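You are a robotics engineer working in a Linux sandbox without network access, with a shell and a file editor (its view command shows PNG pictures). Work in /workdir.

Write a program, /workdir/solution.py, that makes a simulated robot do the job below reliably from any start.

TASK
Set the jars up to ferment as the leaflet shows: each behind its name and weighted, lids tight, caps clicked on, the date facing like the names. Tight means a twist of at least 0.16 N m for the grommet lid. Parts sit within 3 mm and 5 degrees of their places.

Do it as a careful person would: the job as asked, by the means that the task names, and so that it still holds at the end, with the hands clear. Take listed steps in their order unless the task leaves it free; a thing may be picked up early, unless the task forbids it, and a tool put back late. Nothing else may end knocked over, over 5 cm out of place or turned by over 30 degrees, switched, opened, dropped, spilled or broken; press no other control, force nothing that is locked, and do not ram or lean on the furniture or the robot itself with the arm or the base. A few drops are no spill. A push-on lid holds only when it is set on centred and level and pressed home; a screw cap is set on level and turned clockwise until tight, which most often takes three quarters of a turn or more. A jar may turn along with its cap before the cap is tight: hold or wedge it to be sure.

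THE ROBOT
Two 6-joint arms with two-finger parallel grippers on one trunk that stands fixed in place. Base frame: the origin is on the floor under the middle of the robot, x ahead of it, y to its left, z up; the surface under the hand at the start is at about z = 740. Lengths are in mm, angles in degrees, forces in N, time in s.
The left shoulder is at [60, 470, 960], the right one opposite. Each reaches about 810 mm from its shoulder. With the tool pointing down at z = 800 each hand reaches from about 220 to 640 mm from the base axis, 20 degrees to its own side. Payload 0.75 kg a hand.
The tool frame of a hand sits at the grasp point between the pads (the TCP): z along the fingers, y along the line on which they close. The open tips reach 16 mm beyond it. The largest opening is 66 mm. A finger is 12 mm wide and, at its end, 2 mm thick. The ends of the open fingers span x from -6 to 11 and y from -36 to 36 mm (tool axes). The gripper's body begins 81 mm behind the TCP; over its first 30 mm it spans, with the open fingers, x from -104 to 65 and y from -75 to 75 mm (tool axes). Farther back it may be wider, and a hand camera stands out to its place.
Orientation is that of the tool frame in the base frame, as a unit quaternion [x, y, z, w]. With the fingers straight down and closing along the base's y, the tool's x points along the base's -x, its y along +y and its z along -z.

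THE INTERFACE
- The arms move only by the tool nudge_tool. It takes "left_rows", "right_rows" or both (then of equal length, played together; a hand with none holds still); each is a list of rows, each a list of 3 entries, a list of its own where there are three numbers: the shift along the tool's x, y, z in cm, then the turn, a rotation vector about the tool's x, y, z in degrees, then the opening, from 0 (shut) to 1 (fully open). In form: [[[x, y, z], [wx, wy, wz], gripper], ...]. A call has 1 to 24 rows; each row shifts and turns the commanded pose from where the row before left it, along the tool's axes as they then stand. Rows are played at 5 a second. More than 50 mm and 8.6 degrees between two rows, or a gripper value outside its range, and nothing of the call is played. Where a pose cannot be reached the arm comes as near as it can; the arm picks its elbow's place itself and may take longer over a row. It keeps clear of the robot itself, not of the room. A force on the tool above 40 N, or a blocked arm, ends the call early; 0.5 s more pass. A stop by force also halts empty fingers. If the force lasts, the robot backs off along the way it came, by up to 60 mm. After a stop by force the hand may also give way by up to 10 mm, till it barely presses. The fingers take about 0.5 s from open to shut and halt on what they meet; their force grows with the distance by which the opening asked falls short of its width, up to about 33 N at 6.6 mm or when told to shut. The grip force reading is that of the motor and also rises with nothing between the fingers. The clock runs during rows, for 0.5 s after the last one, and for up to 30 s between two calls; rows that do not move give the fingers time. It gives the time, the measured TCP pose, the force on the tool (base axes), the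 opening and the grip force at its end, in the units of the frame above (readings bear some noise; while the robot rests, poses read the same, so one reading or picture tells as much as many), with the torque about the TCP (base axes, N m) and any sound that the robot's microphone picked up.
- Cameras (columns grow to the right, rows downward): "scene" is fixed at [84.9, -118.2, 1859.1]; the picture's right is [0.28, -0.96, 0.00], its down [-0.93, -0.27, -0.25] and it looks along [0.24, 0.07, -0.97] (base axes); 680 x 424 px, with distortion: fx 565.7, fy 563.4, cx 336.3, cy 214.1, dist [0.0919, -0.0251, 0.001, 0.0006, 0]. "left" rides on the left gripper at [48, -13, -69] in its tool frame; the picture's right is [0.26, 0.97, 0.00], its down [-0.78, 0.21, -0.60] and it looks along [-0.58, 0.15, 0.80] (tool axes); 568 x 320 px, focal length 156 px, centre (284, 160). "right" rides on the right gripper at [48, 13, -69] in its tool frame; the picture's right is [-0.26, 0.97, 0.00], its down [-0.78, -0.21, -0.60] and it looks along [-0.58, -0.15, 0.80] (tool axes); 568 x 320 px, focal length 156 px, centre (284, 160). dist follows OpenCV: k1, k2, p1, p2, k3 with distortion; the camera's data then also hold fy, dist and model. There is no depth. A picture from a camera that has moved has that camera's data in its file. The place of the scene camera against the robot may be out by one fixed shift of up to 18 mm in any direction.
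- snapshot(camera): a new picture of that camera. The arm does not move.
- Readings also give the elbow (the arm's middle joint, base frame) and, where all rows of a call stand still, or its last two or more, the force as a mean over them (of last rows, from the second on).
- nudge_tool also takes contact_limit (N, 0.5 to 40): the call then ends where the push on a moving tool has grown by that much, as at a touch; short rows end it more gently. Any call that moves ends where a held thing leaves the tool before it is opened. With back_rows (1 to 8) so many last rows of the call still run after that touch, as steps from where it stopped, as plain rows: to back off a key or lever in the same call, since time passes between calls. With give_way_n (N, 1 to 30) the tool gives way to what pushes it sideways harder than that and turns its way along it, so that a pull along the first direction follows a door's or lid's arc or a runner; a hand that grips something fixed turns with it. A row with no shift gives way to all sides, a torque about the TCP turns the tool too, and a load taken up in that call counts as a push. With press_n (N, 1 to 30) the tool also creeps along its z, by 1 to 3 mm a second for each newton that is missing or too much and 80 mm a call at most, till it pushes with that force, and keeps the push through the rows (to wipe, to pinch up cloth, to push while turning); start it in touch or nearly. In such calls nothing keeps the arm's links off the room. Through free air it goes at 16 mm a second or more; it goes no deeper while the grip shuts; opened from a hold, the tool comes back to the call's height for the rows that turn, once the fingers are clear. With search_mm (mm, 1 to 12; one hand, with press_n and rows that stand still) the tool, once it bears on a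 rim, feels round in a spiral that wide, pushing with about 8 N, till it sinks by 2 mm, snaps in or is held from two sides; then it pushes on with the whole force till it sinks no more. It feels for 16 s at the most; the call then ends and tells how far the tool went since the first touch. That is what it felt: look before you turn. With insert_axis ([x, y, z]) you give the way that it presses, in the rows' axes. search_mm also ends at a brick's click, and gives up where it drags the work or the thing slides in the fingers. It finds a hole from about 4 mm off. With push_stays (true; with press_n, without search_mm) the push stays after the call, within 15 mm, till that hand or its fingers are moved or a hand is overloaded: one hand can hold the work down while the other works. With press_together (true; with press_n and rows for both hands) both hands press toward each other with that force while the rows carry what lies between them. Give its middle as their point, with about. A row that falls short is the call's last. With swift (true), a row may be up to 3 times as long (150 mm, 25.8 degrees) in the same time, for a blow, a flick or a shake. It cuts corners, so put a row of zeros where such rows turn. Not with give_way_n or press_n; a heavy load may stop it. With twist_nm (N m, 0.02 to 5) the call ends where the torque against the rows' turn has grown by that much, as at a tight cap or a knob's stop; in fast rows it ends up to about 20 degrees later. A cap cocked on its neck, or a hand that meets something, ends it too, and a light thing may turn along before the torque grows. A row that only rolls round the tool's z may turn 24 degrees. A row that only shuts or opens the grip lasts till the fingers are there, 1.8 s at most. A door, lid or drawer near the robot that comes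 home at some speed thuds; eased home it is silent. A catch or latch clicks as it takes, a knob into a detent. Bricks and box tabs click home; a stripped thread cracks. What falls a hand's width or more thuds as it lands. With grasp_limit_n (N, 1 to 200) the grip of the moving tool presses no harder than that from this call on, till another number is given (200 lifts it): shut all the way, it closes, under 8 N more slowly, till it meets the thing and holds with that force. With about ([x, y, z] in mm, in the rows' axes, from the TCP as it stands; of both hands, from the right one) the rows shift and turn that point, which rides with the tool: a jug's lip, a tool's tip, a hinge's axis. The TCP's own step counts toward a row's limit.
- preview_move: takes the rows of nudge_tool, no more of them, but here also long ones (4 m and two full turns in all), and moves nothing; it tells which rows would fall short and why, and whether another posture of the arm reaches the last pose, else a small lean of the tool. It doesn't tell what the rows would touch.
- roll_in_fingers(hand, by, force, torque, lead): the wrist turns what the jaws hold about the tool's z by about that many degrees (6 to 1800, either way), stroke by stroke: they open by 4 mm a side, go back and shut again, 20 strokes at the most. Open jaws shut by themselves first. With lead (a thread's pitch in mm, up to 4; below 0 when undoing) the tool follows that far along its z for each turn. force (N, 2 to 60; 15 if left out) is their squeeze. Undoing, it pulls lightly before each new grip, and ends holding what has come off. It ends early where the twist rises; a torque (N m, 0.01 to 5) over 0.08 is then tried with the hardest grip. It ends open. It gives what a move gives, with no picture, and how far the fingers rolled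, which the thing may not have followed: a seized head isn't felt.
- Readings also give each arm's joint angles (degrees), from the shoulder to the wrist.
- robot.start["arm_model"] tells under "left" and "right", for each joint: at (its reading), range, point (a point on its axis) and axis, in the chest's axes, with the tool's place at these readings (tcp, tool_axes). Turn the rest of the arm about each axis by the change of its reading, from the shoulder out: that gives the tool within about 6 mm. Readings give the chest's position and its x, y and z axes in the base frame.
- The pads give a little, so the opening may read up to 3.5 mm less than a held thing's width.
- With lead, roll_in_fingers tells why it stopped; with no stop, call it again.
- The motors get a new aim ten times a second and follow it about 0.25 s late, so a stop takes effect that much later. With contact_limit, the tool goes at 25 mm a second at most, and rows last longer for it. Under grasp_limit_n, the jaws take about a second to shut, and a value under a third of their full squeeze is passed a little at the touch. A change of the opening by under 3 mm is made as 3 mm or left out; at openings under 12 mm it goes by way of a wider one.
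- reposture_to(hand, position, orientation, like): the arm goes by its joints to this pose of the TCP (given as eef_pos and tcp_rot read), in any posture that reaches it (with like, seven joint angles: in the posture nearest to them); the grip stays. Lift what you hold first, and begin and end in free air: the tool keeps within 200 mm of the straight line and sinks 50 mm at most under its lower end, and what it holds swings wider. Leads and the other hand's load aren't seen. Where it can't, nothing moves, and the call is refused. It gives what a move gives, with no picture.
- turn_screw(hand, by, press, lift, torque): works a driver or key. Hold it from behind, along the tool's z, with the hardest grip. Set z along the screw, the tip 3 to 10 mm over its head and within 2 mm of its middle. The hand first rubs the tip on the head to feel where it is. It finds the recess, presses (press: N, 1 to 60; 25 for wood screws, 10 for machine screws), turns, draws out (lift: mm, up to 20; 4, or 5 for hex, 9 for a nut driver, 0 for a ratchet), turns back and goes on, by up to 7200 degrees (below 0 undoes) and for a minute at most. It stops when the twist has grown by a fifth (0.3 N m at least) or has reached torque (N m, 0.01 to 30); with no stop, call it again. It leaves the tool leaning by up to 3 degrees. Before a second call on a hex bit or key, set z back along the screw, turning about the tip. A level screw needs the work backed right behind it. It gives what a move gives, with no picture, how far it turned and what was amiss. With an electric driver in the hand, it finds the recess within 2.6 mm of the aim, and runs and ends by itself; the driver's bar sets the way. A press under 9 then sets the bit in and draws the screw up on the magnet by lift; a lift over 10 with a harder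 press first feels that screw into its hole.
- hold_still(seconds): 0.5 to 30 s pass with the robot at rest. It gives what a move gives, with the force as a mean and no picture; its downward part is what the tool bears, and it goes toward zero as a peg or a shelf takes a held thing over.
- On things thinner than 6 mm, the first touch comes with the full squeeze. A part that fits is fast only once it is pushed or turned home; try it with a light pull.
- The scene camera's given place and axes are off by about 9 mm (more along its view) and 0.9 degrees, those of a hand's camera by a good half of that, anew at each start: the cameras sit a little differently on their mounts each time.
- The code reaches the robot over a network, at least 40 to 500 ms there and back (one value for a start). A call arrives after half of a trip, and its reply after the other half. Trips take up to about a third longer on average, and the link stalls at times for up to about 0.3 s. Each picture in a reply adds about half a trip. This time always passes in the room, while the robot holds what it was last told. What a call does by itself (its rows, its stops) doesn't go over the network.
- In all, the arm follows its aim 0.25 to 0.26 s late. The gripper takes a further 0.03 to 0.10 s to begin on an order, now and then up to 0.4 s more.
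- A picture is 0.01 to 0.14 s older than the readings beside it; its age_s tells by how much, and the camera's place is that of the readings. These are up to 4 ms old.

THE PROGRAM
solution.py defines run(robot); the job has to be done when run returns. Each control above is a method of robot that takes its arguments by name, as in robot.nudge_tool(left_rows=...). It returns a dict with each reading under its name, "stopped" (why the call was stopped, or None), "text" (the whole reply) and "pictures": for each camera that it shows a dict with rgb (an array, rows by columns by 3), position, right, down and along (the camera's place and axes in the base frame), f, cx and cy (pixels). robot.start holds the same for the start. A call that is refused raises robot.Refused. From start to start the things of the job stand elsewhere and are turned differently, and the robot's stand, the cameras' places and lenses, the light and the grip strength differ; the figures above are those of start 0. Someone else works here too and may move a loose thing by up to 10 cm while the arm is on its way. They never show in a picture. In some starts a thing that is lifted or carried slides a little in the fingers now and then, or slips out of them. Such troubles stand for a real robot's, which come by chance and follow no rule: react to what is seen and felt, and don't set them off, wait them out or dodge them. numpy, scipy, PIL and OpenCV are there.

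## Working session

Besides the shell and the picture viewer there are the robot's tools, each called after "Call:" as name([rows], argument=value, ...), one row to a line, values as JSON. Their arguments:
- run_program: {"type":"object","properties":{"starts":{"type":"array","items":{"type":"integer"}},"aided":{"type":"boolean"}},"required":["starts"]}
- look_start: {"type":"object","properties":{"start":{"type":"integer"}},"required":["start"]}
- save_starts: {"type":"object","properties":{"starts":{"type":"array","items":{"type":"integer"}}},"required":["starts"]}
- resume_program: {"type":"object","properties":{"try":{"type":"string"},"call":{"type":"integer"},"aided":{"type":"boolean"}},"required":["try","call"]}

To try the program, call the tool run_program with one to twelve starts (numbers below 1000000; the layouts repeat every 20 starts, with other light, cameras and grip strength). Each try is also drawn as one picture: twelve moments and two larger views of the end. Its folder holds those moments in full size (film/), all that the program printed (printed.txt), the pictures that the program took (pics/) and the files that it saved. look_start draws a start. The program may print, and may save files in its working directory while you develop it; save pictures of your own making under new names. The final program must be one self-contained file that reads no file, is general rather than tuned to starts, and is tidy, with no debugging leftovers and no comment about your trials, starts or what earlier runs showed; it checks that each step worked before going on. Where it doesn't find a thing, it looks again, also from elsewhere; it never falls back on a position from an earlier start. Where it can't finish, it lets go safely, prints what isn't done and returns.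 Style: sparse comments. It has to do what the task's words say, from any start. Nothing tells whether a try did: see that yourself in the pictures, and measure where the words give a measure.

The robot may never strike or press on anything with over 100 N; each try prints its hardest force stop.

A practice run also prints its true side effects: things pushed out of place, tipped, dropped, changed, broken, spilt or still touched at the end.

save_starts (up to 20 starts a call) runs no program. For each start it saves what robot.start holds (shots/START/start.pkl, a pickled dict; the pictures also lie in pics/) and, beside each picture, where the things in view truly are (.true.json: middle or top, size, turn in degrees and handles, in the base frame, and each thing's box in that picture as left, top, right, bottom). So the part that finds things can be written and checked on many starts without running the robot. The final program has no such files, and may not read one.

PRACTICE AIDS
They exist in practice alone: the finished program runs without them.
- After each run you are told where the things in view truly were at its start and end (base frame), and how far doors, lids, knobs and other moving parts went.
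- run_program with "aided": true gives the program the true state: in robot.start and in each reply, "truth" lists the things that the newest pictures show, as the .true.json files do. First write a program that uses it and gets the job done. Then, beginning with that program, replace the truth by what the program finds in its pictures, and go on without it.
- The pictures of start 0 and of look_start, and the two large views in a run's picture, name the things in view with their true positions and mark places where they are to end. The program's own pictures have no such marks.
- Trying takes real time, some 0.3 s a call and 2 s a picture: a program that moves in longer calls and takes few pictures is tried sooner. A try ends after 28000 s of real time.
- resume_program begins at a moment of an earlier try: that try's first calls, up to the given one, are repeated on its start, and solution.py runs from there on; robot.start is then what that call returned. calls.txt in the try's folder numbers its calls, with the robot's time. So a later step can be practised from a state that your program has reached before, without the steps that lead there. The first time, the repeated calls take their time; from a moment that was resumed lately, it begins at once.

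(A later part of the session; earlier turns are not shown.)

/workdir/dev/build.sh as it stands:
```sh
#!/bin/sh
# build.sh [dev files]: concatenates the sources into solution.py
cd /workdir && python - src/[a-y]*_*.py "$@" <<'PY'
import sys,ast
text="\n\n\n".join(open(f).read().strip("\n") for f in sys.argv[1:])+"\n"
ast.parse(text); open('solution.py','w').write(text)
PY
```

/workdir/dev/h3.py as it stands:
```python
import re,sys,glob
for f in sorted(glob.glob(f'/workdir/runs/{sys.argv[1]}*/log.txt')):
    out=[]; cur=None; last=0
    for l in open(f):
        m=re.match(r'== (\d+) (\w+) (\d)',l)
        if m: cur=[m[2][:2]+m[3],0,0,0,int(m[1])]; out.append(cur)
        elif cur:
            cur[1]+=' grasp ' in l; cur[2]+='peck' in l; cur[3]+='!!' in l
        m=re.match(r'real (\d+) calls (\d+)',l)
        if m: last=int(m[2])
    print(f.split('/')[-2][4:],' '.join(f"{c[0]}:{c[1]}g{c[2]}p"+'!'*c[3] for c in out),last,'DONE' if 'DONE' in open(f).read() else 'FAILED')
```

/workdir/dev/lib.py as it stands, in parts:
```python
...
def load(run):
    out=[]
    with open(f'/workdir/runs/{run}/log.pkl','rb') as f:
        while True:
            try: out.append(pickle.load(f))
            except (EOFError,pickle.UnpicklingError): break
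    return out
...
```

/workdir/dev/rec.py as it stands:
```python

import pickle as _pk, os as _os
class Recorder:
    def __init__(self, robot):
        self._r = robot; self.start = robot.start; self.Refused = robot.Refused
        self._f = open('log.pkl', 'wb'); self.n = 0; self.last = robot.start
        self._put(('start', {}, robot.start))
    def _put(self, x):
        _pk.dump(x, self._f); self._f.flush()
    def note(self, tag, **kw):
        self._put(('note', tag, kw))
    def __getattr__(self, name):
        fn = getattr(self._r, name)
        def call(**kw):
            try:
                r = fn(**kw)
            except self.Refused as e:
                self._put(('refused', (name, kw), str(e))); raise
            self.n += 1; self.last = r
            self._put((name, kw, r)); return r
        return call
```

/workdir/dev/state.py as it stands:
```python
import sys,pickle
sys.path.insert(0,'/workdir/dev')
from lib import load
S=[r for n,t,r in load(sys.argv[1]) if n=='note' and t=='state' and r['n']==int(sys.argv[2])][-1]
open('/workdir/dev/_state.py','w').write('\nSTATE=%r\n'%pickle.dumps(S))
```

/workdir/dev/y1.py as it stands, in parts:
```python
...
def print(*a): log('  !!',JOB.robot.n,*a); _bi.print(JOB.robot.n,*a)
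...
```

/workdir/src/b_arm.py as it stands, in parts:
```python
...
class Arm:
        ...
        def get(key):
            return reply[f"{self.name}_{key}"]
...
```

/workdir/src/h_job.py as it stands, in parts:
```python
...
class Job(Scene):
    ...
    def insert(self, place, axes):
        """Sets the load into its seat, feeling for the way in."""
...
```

```bash
cd /workdir && sed -n 112,330p runs/051_start213/log.txt | cut -c1-220
```

```text
== 352 lid 2
  352 grasp lid right lean 20 at [542.5 -50.9 754. ] to [ 460.2 -302.7  754. ] trim [-0.1  0.3  1.7  0.1 -0.5 -0.2]
   357 locate lid 0.85 moved [-1.5  0.5] e-t [-0.3  0.3  0.5] tilt 0
   360 locate lid 0.83 moved [-0.1  0.1] e-t [-0.3  0.4  0.5] tilt 0
   hold [ 1.2  0.  20.3] open 54.7
   372 held True shift [-0.7 -0.1 -1.1] turn [0.4 0.4 0. ] e-t [ 1.3  0.6 -0.4] tilt 0 est 1.0
   let go at [-1.   0.2 -0.5] F [ 0.6 -0.7  6.2]
   381 locate lid 0.82 moved [ 0.1 -0.1] e-t [0.8 0.3 0.5] tilt 0
  381 grasp lid right lean 0 at [ 459.1 -302.4  754. ] to [395.2 -50.6 858.3] trim [-0.3  0.8  0.5 -1.5  0.2  0.5]
   384 locate lid 0.89 moved [-0.1 -0.3] e-t [ 0.7 -0.   0.5] tilt 0
   386 locate lid 0.86 moved [ 0.1 -0.2] e-t [ 0.9 -0.2  0.5] tilt 0
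   hold [ 0.1  0.  20.8] open 54.7
   395 held True shift [ 0.2 -0.2 -1.4] turn [-0.3 -0.2 -0. ] e-t [ 1.5  0.3 -0.5] tilt 2 est 1.0
   395 locate jar2 0.64 moved [0.8 0.6] e-t [ 0.8 -0.3  0. ] tilt 0
    peck True [-1.7  0.  -3.8] F 3.5 push -3.0 aim [0.2 0. ] [0.6 0. ]
   403 seated [-0.5 -0.7 -0.1] F [-1.  0.  5.] e-t [ 1.4  1.1 -1.3] tilt 3
   let go at [-0.5 -2.4 -0.3] F [-0.9 -0.9  1.7]
   414 locate lid 0.89 moved [1.4 0.2] e-t [ 0.9 -0.3  0.2] tilt 0
  414 grasp lid right lean 0 at [397.1 -51.9 854.7] to [395.2 -50.6 858.3] trim [-0.1  0.6  1.7 -0.  -0.4 -0.1]
   419 locate lid 0.92 moved [-0.   0.2] e-t [ 0.8 -0.   0.2] tilt 0
   421 locate lid 0.92 moved [-0.5  0.2] e-t [0.4 0.1 0.2] tilt 0
   hold [ 1.   0.  18.6] open 53.7
    press 8 [-5.7  1.1 -1.4] [-2.1  0.4  7.7] False
    press 8 [-4.1  0.2 -2. ] [-2.6 -1.3  6.6] False
    press 8 [-2.  -0.4 -2.2] [-2.9 -2.7  6.2] False
    press 4 [-1.  -0.4 -2.5] [-5.4 -2.9  2.7] False
   let go at [-1.  -0.4 -2.5] F [-5.4 -2.9  2.7]
   443 locate lid 0.90 moved [ 0.1 -0.1] e-t [ 1.4 -0.3 -0.4] tilt 0
   twists 4/80:0.07/5 4/160:0.07/4 4/240:0.03/3 4/320:0.07/3 8/32:0.11/1 8/64:0.14/1 8/96:0.12/0 8/128:0.09/1 8/160:0.12/1 8/192:0.10/0 8/224:0.33/-1 8/234:0.37/-1
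== 443 lid 1
  443 grasp lid left lean 15 at [533.2  36.7 754. ] to [532.3 237.3 754. ] trim [-0.1  0.9  0.2  0.2  0.4 -0.5]
   448 locate lid 0.94 moved [-0.8  0.5] e-t [ 0.2 -0.1  0.5] tilt 0
   450 locate lid 0.87 moved [-0.5  0.5] e-t [-0.3  0.5  0.5] tilt 0
   hold [ 3.   0.  19.3] open 53.7
   465 held True shift [ 0.9 -0.   0.4] turn [ 0.4  1.3 -0. ] e-t [-0.   0.3  1.1] tilt 1 est 1.4
   let go at [-0.4 -0.9  0.3] F [-0.7  0.1  4.5]
   474 locate lid 0.94 moved [ 0.4 -0.3] e-t [-0.6  0.1  0.5] tilt 0
  474 grasp lid left lean 0 at [531.7 236.4 754. ] to [395.5  50.2 858.3] trim [ 0.1  0.9  0.  -0.2  0.6  0.2]
   477 locate lid 0.92 moved [-0.1  0.2] e-t [-0.8  0.2  0.5] tilt 0
   479 locate lid 0.94 moved [0.1 0.2] e-t [-0.7  0.5  0.5] tilt 0
   hold [ 0.5  0.  19.7] open 53.0
   488 held True shift [-0.1 -0.1  1. ] turn [-0.   0.2 -0. ] e-t [-0.  -1.  -0.2] tilt 0 est 0.5
   488 locate jar1 0.71 moved [-1.1 -1.1] e-t [-0.8 -0.2  0. ] tilt 0
    peck False [ 0.9 -0.5 -0. ] F 7.0 push 0.0 aim [0.2 0. ] [0.6 0. ]
    rub True [-0.5  0.2 -5.6] F -0.9
   497 seated [ 0.6 -1.2 -0.4] F [ 2.2 -2.8  9.5] e-t [-0.3 -0.1 -0.6] tilt 0
   let go at [ 0.1  0.3 -0.3] F [ 2.2 -1.6  3.9]
   508 locate lid 0.87 moved [-0.3  0.2] e-t [-1.   0.6  0.2] tilt 0
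  508 grasp lid left lean 0 at [393.2  50.  854.7] to [395.5  50.2 858.3] trim [-0.   0.9  0.2  0.4  0.4 -0.4]
   513 locate lid 0.91 moved [0.1 0. ] e-t [-0.9  0.7  0.2] tilt 0
   515 locate lid 0.92 moved [ 0.1 -0.2] e-t [-0.8  0.5  0.2] tilt 0
   hold [-1.   0.  21.6] open 54.7
    press 8 [ 1.7  2.4 -2.9] [-1.8  1.3  5.9] False
    press 8 [-0.4 -0.2 -3.6] [-2.7  4.2  7.1] False
    press 8 [-0.4 -0.2 -3.5] [-2.6  4.6  6.8] False
    press 4 [-0.3 -0.4 -3.5] [-1.4  2.9  4.7] False
   let go at [-0.3 -0.4 -3.5] F [-1.4  2.9  4.7]
   537 locate lid 0.92 moved [-0.3 -1.2] e-t [-0.4 -0.2 -0.4] tilt 0
   twists 4/80:0.03/6 4/160:0.07/5 4/240:0.05/4 4/320:0.05/3 8/32:0.04/1 8/64:0.08/1 8/96:0.07/1 8/128:0.07/1 8/160:0.09/-0 8/192:0.10/-1 8/224:0.33/-1 8/234:0.39/-1
== 537 lid 0
  537 grasp lid left lean 0 at [521.9 130.2 754. ] to [394.7 149.3 858.3] trim [-0.3  1.   0.1  0.6  0.4 -0.7]
   540 locate lid 0.92 moved [-1.3  0.8] e-t [-0.7  0.6  0.5] tilt 0
   544 locate lid 0.89 moved [ 0.3 -0.2] e-t [-0.4  0.4  0.5] tilt 0
   hold [-1.2  0.  19. ] open 53.9
   553 held True shift [-0.1 -0.2  1. ] turn [ 0.2 -0.  -0. ] e-t [ 0.1 -0.1  0.8] tilt 0 est 0.3
   553 locate jar0 0.75 moved [-0.5  0.3] e-t [-0.1  0.2  0. ] tilt 0
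    peck False [ 0.5 -1.   0.1] F 9.9 push 0.0 aim [0.2 0. ] [0.6 0. ]
    rub True [-0.9  0.4 -3.7] F 0.1
   563 seated [ 0.7  0.1 -0.3] F [ 2.  -1.3  5.8] e-t [-0.5 -0.1 -0.5] tilt 0
   let go at [ 1.3 -0.8 -0. ] F [-1.   1.   5.1]
   574 locate lid 0.80 moved [-1.   0.7] e-t [-0.2  0.7  0.2] tilt 0
  574 grasp lid left lean 0 at [394.1 150.  854.7] to [394.7 149.3 858.3] trim [-0.4  0.8  0.3  0.6  0.8 -0.8]
   579 locate lid 0.91 moved [ 0.1 -0. ] e-t [-0.1  0.7  0.2] tilt 0
   581 locate lid 0.93 moved [0.1 0.2] e-t [-0.   0.8  0.2] tilt 0
   hold [ 0.   0.  21.3] open 54.2
    press 8 [ 2.2  6.2 -2. ] [-0.3  2.6  8.3] False
    press 8 [ 2.   4.2 -2.3] [-1.5  4.   7.8] False
    press 8 [-0.  -0.3 -3.3] [-0.8  2.5  6.5] False
    press 4 [-0.2 -1.3 -3.2] [-0.9  3.   1.6] False
   let go at [-0.2 -1.3 -3.2] F [-0.9  3.   1.6]
   603 locate lid 0.85 moved [-0.9 -0.4] e-t [-0.2 -0.3 -0.4] tilt 0
   twists 4/80:0.06/6 4/160:0.12/5 4/240:0.05/4 4/320:0.08/3 8/32:0.08/2 8/64:0.07/2 8/96:0.04/1 8/128:0.07/1 8/160:0.06/-0 8/192:0.10/-1 8/224:0.40/-2 8/234:0.38/-2
== 603 airlock 0
  603 grasp airlock right lean 45 at [ 549.9 -170.9  758. ] to [393.  148.  864.8] trim [-0.1  0.6  1.7 -0.  -0.2 -0.4]
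   609 locate airlock 0.64 moved [0.  0.7] e-t [-1.3  0.4  0. ] tilt 0
   611 locate airlock 0.60 moved [-0. -0.] e-t [-1.3  0.4  0. ] tilt 0
   hold [33.7  0.  47.6] open 29.9
   619 held True shift [ 2.8 -0.4 -0.5] turn [-0.3  0.5 -0. ] e-t [2.  1.3 0.8] tilt 4 est 1.4
   619 locate lid 0.94 moved [1.3 2. ] e-t [ 1.   1.7 -0.4] tilt 0
    peck False [0.8 1.1 0.2] F 9.2 push 0.0 aim [0.2 0. ] [0.6 0. ]
    peck False [ 2.1 -0.2  0.5] F 7.6 push 0.0 aim [0.2 0. ] [0.7 0.3]
    peck False [ 1.3 -0.4  0.6] F 5.0 push 0.0 aim [0.2 0. ] [1.1 0.2]
   637 held True shift [ 1.9 -0.2 -1.5] turn [ 0.3 -0.   0. ] e-t [ 2.8  1.9 -1.8] tilt 3 est 0.5
   637 locate lid 0.91 moved [0.  0.2] e-t [ 1.   1.9 -0.4] tilt 0
    peck True [-0.3 -0.3 -3.3] F 2.2 push -1.5 aim [-0.2 -0.2] [ 1.2 -0. ]
   647 held True shift [-0.  -0.2 -0.1] turn [-0.3  0.2  0. ] e-t [ 3.   2.3 -1.3] tilt 3 est 0.6
   647 seated [ 1.   0.6 -0. ] F [0.7 1.3 8. ] e-t [ 3.2  2.2 -1.2] tilt 3
   let go at [ 1.   0.6 -0. ] F [0.7 1.3 8. ]
   651 locate airlock 0.62 moved [-0.9 -1.1] e-t [ 1.2  0.6 -0.2] tilt 0
== 651 airlock 1
  651 grasp airlock right lean 20 at [ 549.6 -242.6  758. ] to [392.9  48.1 864.8] trim [-0.2  0.3  2.   1.  -0.3 -1.2]
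   655 locate airlock 0.93 moved [1.3 1.8] e-t [-0.3 -0.1  0. ] tilt 0
   657 locate airlock 0.86 moved [ 0.  -0.1] e-t [-0.3 -0.2  0. ] tilt 0
   hold [15.2  0.  55.6] open 30.1
   665 held True shift [ 0.8  0.  -2.5] turn [-0.  -0.8 -0. ] e-t [ 1.3  0.5 -0.3] tilt 1 est 0.9
   665 locate lid 0.95 moved [0.5 0.4] e-t [ 1.1  0.3 -0.4] tilt 0
    peck True [-1.7  0.6 -7.5] F 0.2 push -1.5 aim [0.2 0. ] [0.6 0. ]
   679 held True shift [-1.2  0.1  0.3] turn [ 0.1  0.6 -0. ] e-t [ 0.6 -0.2  0.2] tilt 1 est 0.4
   679 seated [1.  1.1 0.1] F [-0.3 -0.4  6.8] e-t [ 1.2  0.6 -0.1] tilt 1
   let go at [1.  1.1 0.1] F [-0.3 -0.4  6.8]
   683 locate airlock 0.86 moved [-0.1 -0.5] e-t [ 1.  -0.2 -0.2] tilt 0
== 683 airlock 2
  683 grasp airlock right lean 0 at [ 551.  -310.7  758. ] to [396.6 -52.  864.8] trim [-0.2  0.3  1.8  0.3 -0.5 -0.5]
   687 locate airlock 0.94 moved [-0.1 -0.9] e-t [-0.3 -0.9  0. ] tilt 0
   689 locate airlock 0.92 moved [-0.4 -0.2] e-t [-0.7 -1.1  0. ] tilt 0
   hold [-0.7  0.  56.9] open 29.9
   697 held True shift [ 1.2  0.4 -2.5] turn [ 0.8 -0.7  0. ] e-t [ 1.7 -0.2 -1.2] tilt 1 est 0.9
   697 locate lid 0.86 moved [-2.2  1.2] e-t [ 1.2 -0.1 -0.4] tilt 0
    peck True [-1.1 -0.2 -5.6] F -0.5 push -1.5 aim [0.2 0. ] [0.6 0. ]
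   707 held True shift [ 0.1 -0.2 -0.1] turn [-0.1 -0.  -0. ] e-t [ 1.5  0.3 -0.4] tilt 1 est 0.3
   707 seated [ 0.1  0.1 -0.1] F [-0.1  0.6  8.3] e-t [ 1.4  0.3 -0.3] tilt 1
   let go at [ 0.1  0.1 -0.1] F [-0.1  0.6  8.3]
   711 locate airlock 0.80 moved [ 0.1 -0.5] e-t [ 0.6 -0.2 -0.2] tilt 0
== 711 cap 0
  711 grasp cap right lean 25 at [ 350.7 -170.6  754. ] to [316.3  -2.7 754. ] trim [-0.2  0.7  1.4 -0.1 -0.2 -0.6]
   714 locate cap 0.93 moved [-0.7  1.2] e-t [-1.3  1.2  0. ] tilt 0
   716 locate cap 0.98 moved [0.6 0.2] e-t [-0.7  1.4  0. ] tilt 0
   hold [ 3.1  0.  20.5] open 36.6
   725 held True shift [0.5 0.1 0.4] turn [-0.3 -1.1 -0. ] e-t [-0.4  1.2  0.4] tilt 0 est 1.2
   let go at [1.7 3.4 0.8] F [ 0.  -0.3  4.5]
   734 locate cap 0.88 moved [-0.6 -0.6] e-t [-1.6  0.6  0. ] tilt 0
  734 grasp cap left lean 25 at [317.6  -1.  754. ] to [394.5 148.9 924.8] trim [-0.1  0.8  0.2  0.3  0.8 -0.3]
   741 locate cap 0.97 moved [-0.1  0. ] e-t [-1.7  0.6  0. ] tilt 0
   743 locate cap 0.97 moved [0.1 0.1] e-t [-1.6  0.8  0. ] tilt 0
   hold [ 3.3  0.  19.6] open 36.6
   751 held True shift [-0.2 -0.1 -0.6] turn [ 0.7 -0.3  0. ] e-t [-0.8  0.5  1.3] tilt 1 est 1.3
   751 locate airlock 0.90 moved [-1.4  0.3] e-t [-0.2  0.9 -0.2] tilt 0
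    peck False [ 1.5  0.1 -0.7] F 6.9 push 0.0 aim [0.2 0. ] [0.6 0. ]
    peck True [ 0.1 -0.6 -4.2] F 4.2 push -3.0 aim [0.2 0. ] [0.9 0. ]
   762 seated [ 1.4 -2.1  0.9] F [ 1.3 -0.4  5.6] e-t [-0.6  0.6  0.7] tilt 4
    press 6 [-0.8 -0.3 -0.1] [ 1.4 -0.7 12.2] False
    press 9 [-1.3 -0.1 -0.3] [ 2.  -1.5 14.4] False
    press 12 [-1.   0.7 -1. ] [ 2.2 -2.5 18.3] True
    press 6 [-1.1  0.8 -0.9] [-0.1  0.2 11.2] True
    press 1 [-0.  -0.1 -0.6] [-0.9  0.1  4.9] True
   let go at [-0.  -0.1 -0.6] F [-0.9  0.1  4.9]
   771 locate cap 0.97 moved [-0.4 -0.4] e-t [-0.9  0.3  0.8] tilt 0
== 771 cap 1
  771 grasp cap right lean 15 at [ 350.3 -245.8  754. ] to [394.3  49.1 924.8] trim [-0.1  0.8  1.2  0.6 -0.3 -0.7]
   776 locate cap 0.97 moved [0.5 1. ] e-t [-0.4  0.8  0. ] tilt 0
   778 locate cap 0.98 moved [0.1 0. ] e-t [-0.4  0.9  0. ] tilt 0
   hold [ 1.6  0.  20.1] open 36.7
   786 held True shift [ 0.8  0.1 -0.4] turn [-0.  0. -0.] e-t [ 1.7  0.6 -1.3] tilt 0 est 0.2
   786 locate airlock 0.72 moved [0.8 0. ] e-t [ 1.9 -0.2 -0.2] tilt 0
    peck True [-0.2  0.3 -6.8] F 1.4 push -1.5 aim [0.2 0. ] [0.6 0. ]
   799 seated [-0.4 -0.4 -1.2] F [1.1 1.9 8.9] e-t [ 1.6  0.6 -1.4] tilt 0
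    press 6 [-0.5 -1.  -1.1] [-0.7 -0.8  6.5] False
    press 9 [-0.5 -0.7 -1.4] [-0.8 -2.4  9.9] False
    press 12 [-0.6 -0.2 -2.2] [ 2.1  5.1 15. ] True
    press 5.821626888102173 [-0.3  0.1 -2.1] [-0.6 -0.7  7.8] True
    press 1 [ 0.1  0.  -1.7] [-1.6 -3.3  0.3] True
   let go at [ 0.1  0.  -1.7] F [-1.6 -3.3  0.3]
   808 locate cap 0.93 moved [-1.2 -1.3] e-t [1.6 0.  0.8] tilt 0
== 808 cap 2
  808 grasp cap right lean 0 at [ 350.3 -319.6  754. ] to [394.9 -50.9 924.8] trim [-0.3  0.1  2.1  0.3 -0.5 -0.5]
   812 locate cap 0.84 moved [ 0.3 -1.1] e-t [-0.7 -0.   0. ] tilt 0
   814 locate cap 0.81 moved [0.1 0.1] e-t [-0.6  0.1  0. ] tilt 0
   hold [-0.6  0.  18.9] open 36.7
   822 held True shift [ 1.2 -0.  -0.2] turn [-0.2  0.2 -0. ] e-t [ 2.3 -0.4 -1.2] tilt 1 est 1.2
   822 locate airlock 0.71 moved [ 0.4 -0.2] e-t [ 1.  -0.4 -0.2] tilt 0
    peck True [ 0.1 -0.5 -4.6] F 1.0 push -1.5 aim [0.2 0. ] [0.6 0. ]
   832 seated [ 1.1  0.6 -1.1] F [1.5 1.3 9.3] e-t [ 2.3  0.4 -1.3] tilt 0
    press 6 [ 0.4  0.  -1.2] [-0.2  0.4 10.8] False
    press 9 [-0.4 -0.  -2.3] [ 1.6  1.7 14.3] True
    press 2.7187302292761615 [-0.7 -0.3 -2.1] [-0.7 -1.8  5.4] True
    press 1 [-0.7 -0.3 -2.1] [-2.8 -2.3  3.2] True
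   let go at [-0.7 -0.3 -2.1] F [-2.8 -2.3  3.2]
   840 locate cap 0.93 moved [ 0.3 -0.2] e-t [1.5 0.2 0.8] tilt 0
DONE
real 1649 calls 841
```

```bash
cd /workdir && cat > dev/n14.py <<'E'
import sys; sys.path.insert(0,'/workdir/dev')
from lib import *
import glob
for run in sys.argv[1:]:
    n=0; last={}
    print(run)
    for name,kw,r in load(run)[1:]:
        if name in('note','refused'): continue
        n+=1
        for t in r.get('truth') or []:
            if 'jar' in t['name'] and 810<t['centre'][2]<816:
                c=tuple(t['centre'][:2])
                if last.get(t['name'])!=c: print('  ',n,t['name'][:12],c,end=';')
                last[t['name']]=c
    print()
E
python dev/n14.py 051_start213 051_start200 051_start209; tail -40 runs/051_start213/printed.txt; ls runs/051_start213
```

```text
051_start213
   208 carrot jar (399.0, -49.0);   235 mustard gree (400.0, 51.0);   263 chili jar (400.0, 150.0);   266 chili jar (399.0, 150.0);   295 carrot jar (400.0, -50.0);   296 carrot jar (399.0, -49.0);   401 carrot jar (399.0, -50.0);   402 carrot jar (399.0, -49.0);   403 carrot jar (399.0, -50.0);   404 carrot jar (398.0, -51.0);   406 carrot jar (399.0, -50.0);   407 carrot jar (400.0, -50.0);   408 carrot jar (400.0, -51.0);   409 carrot jar (399.0, -52.0);   412 carrot jar (400.0, -51.0);   424 carrot jar (400.0, -50.0);   426 carrot jar (398.0, -51.0);   428 carrot jar (399.0, -51.0);   429 carrot jar (399.0, -52.0);   432 mustard gree (399.0, 51.0);   433 chili jar (399.0, 149.0);   433 mustard gree (399.0, 50.0);   437 carrot jar (396.0, -51.0);   438 carrot jar (397.0, -51.0);   439 carrot jar (398.0, -51.0);   441 carrot jar (399.0, -51.0);   495 chili jar (398.0, 150.0);   495 mustard gree (398.0, 50.0);   495 carrot jar (398.0, -51.0);   496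 mustard gree (398.0, 49.0);   500 mustard gree (398.0, 50.0);   502 mustard gree (399.0, 50.0);   505 mustard gree (398.0, 50.0);   518 mustard gree (397.0, 50.0);   519 mustard gree (398.0, 50.0);   520 mustard gree (397.0, 51.0);   523 mustard gree (396.0, 51.0);   530 mustard gree (398.0, 50.0);   531 mustard gree (397.0, 49.0);   557 chili jar (399.0, 150.0);   559 chili jar (400.0, 150.0);   560 chili jar (399.0, 151.0);   566 chili jar (398.0, 151.0);   568 chili jar (399.0, 151.0);   569 chili jar (399.0, 150.0);   572 chili jar (398.0, 150.0);   584 chili jar (399.0, 151.0);   585 chili jar (398.0, 151.0);   586 chili jar (398.0, 152.0);   588 chili jar (397.0, 151.0);   588 carrot jar (397.0, -50.0);   589 chili jar (397.0, 152.0);   592 mustard gree (396.0, 49.0);   598 chili jar (398.0, 150.0);   599 chili jar (398.0, 149.0);   601 chili jar (397.0, 149.0);   646 chili jar (398.0, 149.0);   648 chili jar (397.0, 149.0);   676 mustard gree (397.0, 50.0);   703 carrot jar (397.0, -51.0);   704 carrot jar (397.0, -50.0);   705 chili jar (398.0, 149.0);   756 chili jar (397.0, 149.0);   765 chili jar (397.0, 150.0);   767 chili jar (398.0, 149.0);   768 chili jar (397.0, 149.0);   798 mustard gree (397.0, 49.0);   799 mustard gree (397.0, 50.0);   802 mustard gree (397.0, 49.0);   803 mustard gree (397.0, 50.0);
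051_start200
   119 carrot jar (299.0, -50.0);   152 mustard gree (299.0, 50.0);   185 chili jar (300.0, 151.0);   279 chili jar (300.0, 150.0);   308 carrot jar (299.0, -49.0);   309 carrot jar (299.0, -50.0);   310 carrot jar (299.0, -49.0);   311 carrot jar (299.0, -50.0);   313 carrot jar (299.0, -49.0);   332 carrot jar (299.0, -48.0);   334 carrot jar (299.0, -49.0);   335 carrot jar (298.0, -48.0);   342 carrot jar (299.0, -50.0);   345 carrot jar (299.0, -51.0);   371 mustard gree (299.0, 51.0);   377 mustard gree (299.0, 50.0);   379 mustard gree (300.0, 49.0);   395 mustard gree (300.0, 50.0);   396 mustard gree (299.0, 51.0);   397 mustard gree (300.0, 52.0);   398 mustard gree (300.0, 51.0);   399 mustard gree (299.0, 51.0);   401 mustard gree (299.0, 52.0);   402 mustard gree (300.0, 52.0);   406 mustard gree (299.0, 51.0);   407 mustard gree (299.0, 50.0);   410 mustard gree (300.0, 49.0);   411 mustard gree (299.0, 51.0);   463 chili jar (299.0, 152.0);   464 chili jar (299.0, 151.0);   469 chili jar (300.0, 150.0);   470 chili jar (299.0, 150.0);   488 chili jar (299.0, 151.0);   492 chili jar (298.0, 152.0);   492 carrot jar (299.0, -50.0);   493 chili jar (299.0, 153.0);   497 chili jar (300.0, 153.0);   498 chili jar (298.0, 151.0);   499 chili jar (298.0, 150.0);   500 chili jar (299.0, 150.0);   501 chili jar (299.0, 149.0);   533 chili jar (300.0, 150.0);   534 chili jar (299.0, 150.0);   536 chili jar (300.0, 150.0);   537 chili jar (299.0, 149.0);   538 chili jar (299.0, 150.0);   584 chili jar (300.0, 150.0);   585 chili jar (299.0, 150.0);   606 chili jar (299.0, 149.0);   607 chili jar (299.0, 150.0);   608 chili jar (300.0, 150.0);   609 chili jar (299.0, 150.0);   640 mustard gree (299.0, 52.0);   641 mustard gree (299.0, 51.0);   643 mustard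 gree (299.0, 52.0);   644 mustard gree (299.0, 51.0);   735 chili jar (300.0, 150.0);   776 mustard gree (299.0, 52.0);   777 mustard gree (299.0, 51.0);
051_start209
   107 carrot jar (322.0, 41.0);   144 carrot jar (399.0, -250.0);   145 carrot jar (399.0, -251.0);   147 carrot jar (400.0, -250.0);   148 carrot jar (399.0, -251.0);   174 mustard gree (321.0, 41.0);   209 mustard gree (399.0, -151.0);   241 chili jar (400.0, -50.0);   300 carrot jar (399.0, -250.0);   357 mustard gree (400.0, -151.0);   417 carrot jar (400.0, -250.0);   418 carrot jar (401.0, -251.0);   422 carrot jar (400.0, -250.0);   425 carrot jar (400.0, -251.0);   427 carrot jar (401.0, -251.0);   429 carrot jar (400.0, -251.0);   432 carrot jar (401.0, -251.0);   433 carrot jar (402.0, -251.0);   434 carrot jar (401.0, -251.0);   481 carrot jar (400.0, -251.0);   482 carrot jar (401.0, -251.0);   483 carrot jar (400.0, -251.0);   484 carrot jar (401.0, -250.0);   487 carrot jar (400.0, -250.0);   488 carrot jar (399.0, -250.0);   491 carrot jar (399.0, -251.0);   506 carrot jar (399.0, -250.0);   508 carrot jar (398.0, -251.0);   510 mustard gree (399.0, -151.0);   510 carrot jar (399.0, -251.0);   511 carrot jar (398.0, -252.0);   514 chili jar (399.0, -50.0);   518 carrot jar (399.0, -252.0);   520 carrot jar (400.0, -251.0);   546 mustard gree (400.0, -151.0);   548 mustard gree (398.0, -150.0);   550 mustard gree (398.0, -151.0);   551 mustard gree (399.0, -152.0);   552 mustard gree (399.0, -151.0);   571 mustard gree (398.0, -152.0);   572 mustard gree (398.0, -151.0);   574 mustard gree (398.0, -152.0);   577 chili jar (399.0, -51.0);   581 mustard gree (400.0, -152.0);   585 mustard gree (400.0, -151.0);   643 chili jar (399.0, -52.0);   644 chili jar (399.0, -51.0);   645 chili jar (398.0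, -51.0);   646 chili jar (399.0, -50.0);   649 chili jar (399.0, -51.0);   662 chili jar (398.0, -51.0);   664 chili jar (397.0, -52.0);   667 chili jar (398.0, -53.0);   668 chili jar (397.0, -53.0);   673 chili jar (397.0, -52.0);   674 chili jar (399.0, -52.0);   675 chili jar (400.0, -52.0);   678 chili jar (400.0, -50.0);   706 chili jar (400.0, -51.0);   707 chili jar (400.0, -50.0);   760 carrot jar (399.0, -252.0);   761 carrot jar (400.0, -251.0);   807 chili jar (400.0, -51.0);
calls.txt
film
film.png
log.pkl
log.txt
pics
printed.txt
solution.py
```

```bash
cd /workdir && ls runs/039_start1049 runs/039_start1049/film; python -c "
from PIL import Image
im=Image.open('runs/039_start1049/film.png'); print(im.size)"
```

```text
runs/039_start1049:
calls.txt
film
film.png
pics
printed.txt
solution.py

runs/039_start1049/film:
00_0s.png
01_54s.png
02_136s.png
03_216s.png
04_335s.png
05_638s.png
06_792s.png
07_1082s.png
08_1331s.png
09_1636s.png
10_2231s.png
11_2370s.png
(1280, 1000)
```

View /workdir/runs/039_start1049/film.png

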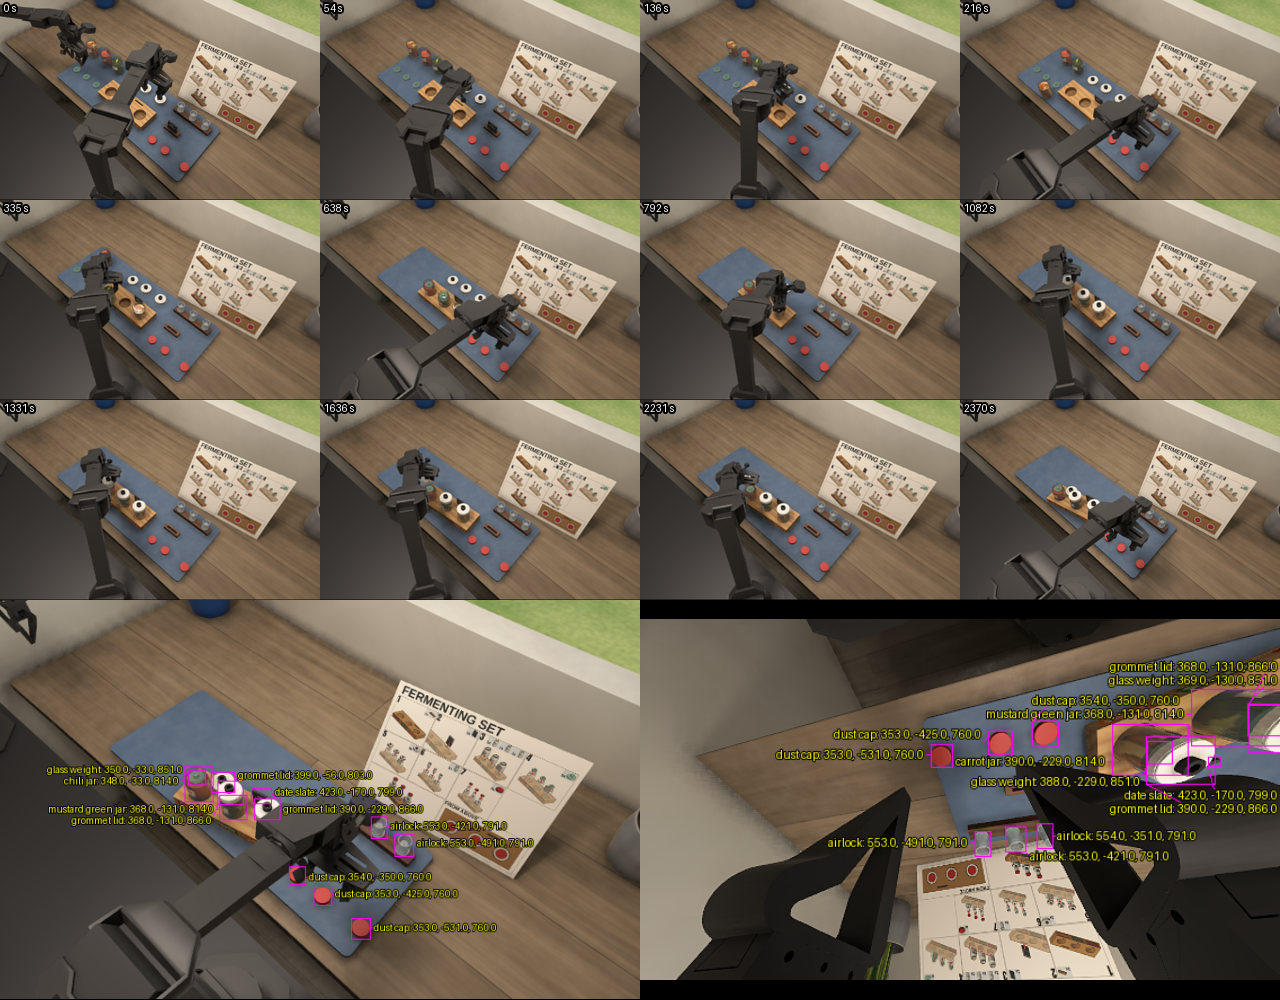

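```bash
cd /workdir && python dev/state.py 051_start204 433 && dev/build.sh dev/rec.py dev/y1.py dev/_state.py && echo built
```

```text
built
```

Call:
resume_program(try="051_start204", call=433, aided=true)

```text
start 204: the program ran to its end; ended at 1164 s after 374 calls; force stops 0; side effects: none; picture: runs/052_start204/film.png
truly, at the start (base frame, mm): chili jar middle [535.0, 235.0, 804.0], turned -90.0 degrees; glass weight middle [390.0, 320.0, 765.0], turned -90.0 degrees; airlock middle [555.0, -270.0, 791.0], turned -90.0 degrees; mustard green jar middle [532.0, 128.0, 804.0], turned 71.0 degrees; glass weight middle [390.0, 240.0, 765.0], turned -90.0 degrees; airlock middle [555.0, -340.0, 791.0], turned -90.0 degrees; carrot jar middle [535.0, 325.0, 804.0], turned -90.0 degrees; glass weight middle [390.0, 160.0, 765.0], turned -90.0 degrees; airlock middle [555.0, -410.0, 791.0], turned -90.0 degrees; date slate middle [450.0, -305.0, 789.0], turned -90.0 degrees; grommet lid middle [545.0, 50.0, 767.0], turned -90.0 degrees; dust cap middle [364.0, -282.0, 760.0], turned -18.0 degrees; grommet lid middle [545.0, -50.0, 767.0], turned -90.0 degrees; dust cap middle [355.0, -345.0, 760.0], turned -90.0 degrees; grommet lid middle [545.0, -150.0, 767.0], turned -90.0 degrees; dust cap middle [355.0, -420.0, 760.0], turned -90.0 degrees
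truly, at the end (base frame, mm): chili jar middle [399.0, 49.0, 814.0], turned -132.0 degrees; glass weight middle [399.0, 50.0, 851.0], turned -125.0 degrees; airlock middle [399.0, 50.0, 898.0], turned -41.0 degrees; mustard green jar middle [400.0, -49.0, 814.0], turned 52.0 degrees; glass weight middle [402.0, -48.0, 851.0], turned -109.0 degrees; airlock middle [400.0, -50.0, 898.0], turned -83.0 degrees; carrot jar middle [401.0, -150.0, 814.0], turned -154.0 degrees; glass weight middle [400.0, -148.0, 851.0], turned -38.0 degrees; airlock middle [400.0, -150.0, 898.0], turned -56.0 degrees; date slate middle [444.0, -100.0, 799.0], turned -90.0 degrees; grommet lid middle [399.0, 49.0, 866.0], turned -136.0 degrees; dust cap middle [399.0, 50.0, 930.0], turned -23.0 degrees; grommet lid middle [400.0, -49.0, 866.0], turned -90.0 degrees; dust cap middle [400.0, -50.0, 930.0], turned -62.0 degrees; grommet lid middle [401.0, -150.0, 866.0], turned -138.0 degrees; dust cap middle [400.0, -150.0, 930.0], turned -56.0 degrees
```

```bash
cd /workdir && python dev/h3.py 052; grep -n "grasp\|!!" runs/052_start204/log.txt | cut -c1-200
dev/build.sh dev/rec.py dev/y1.py; cp -r src backup/src_053
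```

```text
start204 li1:3g1p li0:3g1p ai0:1g1p ai1:1g1p ai2:1g1p ca0:1g3p ca1:1g2p ca2:1g2p 807 DONE
2:  433 grasp lid right lean 20 at [544.5 -52.3 754. ] to [ 542.2 -150.7  754. ] trim [ 0.3 -0.1  1.6 -0.5 -0.1  0.3]
9:  456 grasp lid right lean 0 at [ 541.1 -149.3  754. ] to [398.5 -51.3 858.3] trim [ 0.2  0.5  0.9 -0.7 -0.3  0.4]
20:  492 grasp lid right lean 0 at [398.  -51.5 854.7] to [398.5 -51.3 858.3] trim [ 0.3  1.   0.3 -0.1  0.5  0.3]
32:  524 grasp lid left lean 20 at [545.2  47.8 754. ] to [525.9 149.4 754. ] trim [-0.1  1.1 -0.   0.8  0.7 -0.4]
39:  551 grasp lid left lean 0 at [525.5 149.6 754. ] to [398.3  48.8 858.3] trim [ 0.   1.   0.5 -0.   0.5 -0.3]
50:  585 grasp lid left lean 0 at [398.4  48.8 854.7] to [398.3  48.8 858.3] trim [ 0.1  0.9  0.4 -0.   0.5 -0.4]
62:  614 grasp airlock right lean 20 at [ 551.9 -272.5  758. ] to [398.   47.5 864.8] trim [ 0.4  0.9  0.4 -0.5  0.3  0.1]
74:  645 grasp airlock right lean 0 at [ 552.4 -343.6  758. ] to [398.2 -51.9 864.8] trim [ 0.2  0.5  0.9  0.1  0.2 -0.1]
86:  674 grasp airlock right lean 5 at [ 551.9 -412.9  758. ] to [ 399.2 -152.3  864.8] trim [ 0.2  0.6  0.7 -0.2  0.2  0.1]
98:  701 grasp cap right lean 20 at [ 361.1 -282.5  754. ] to [397.9  47.1 924.8] trim [ 0.   0.8  0.1 -0.1  0.7  0.1]
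116:  739 grasp cap right lean 0 at [ 352.5 -346.5  754. ] to [398.9 -51.7 924.8] trim [-0.   0.7  0.5  0.1  0.5  0. ]
130:  773 grasp cap right lean 0 at [ 351.2 -420.6  754. ] to [ 399.7 -152.   924.8] trim [-0.1  0.8  0.5  0.   0.5 -0. ]
```

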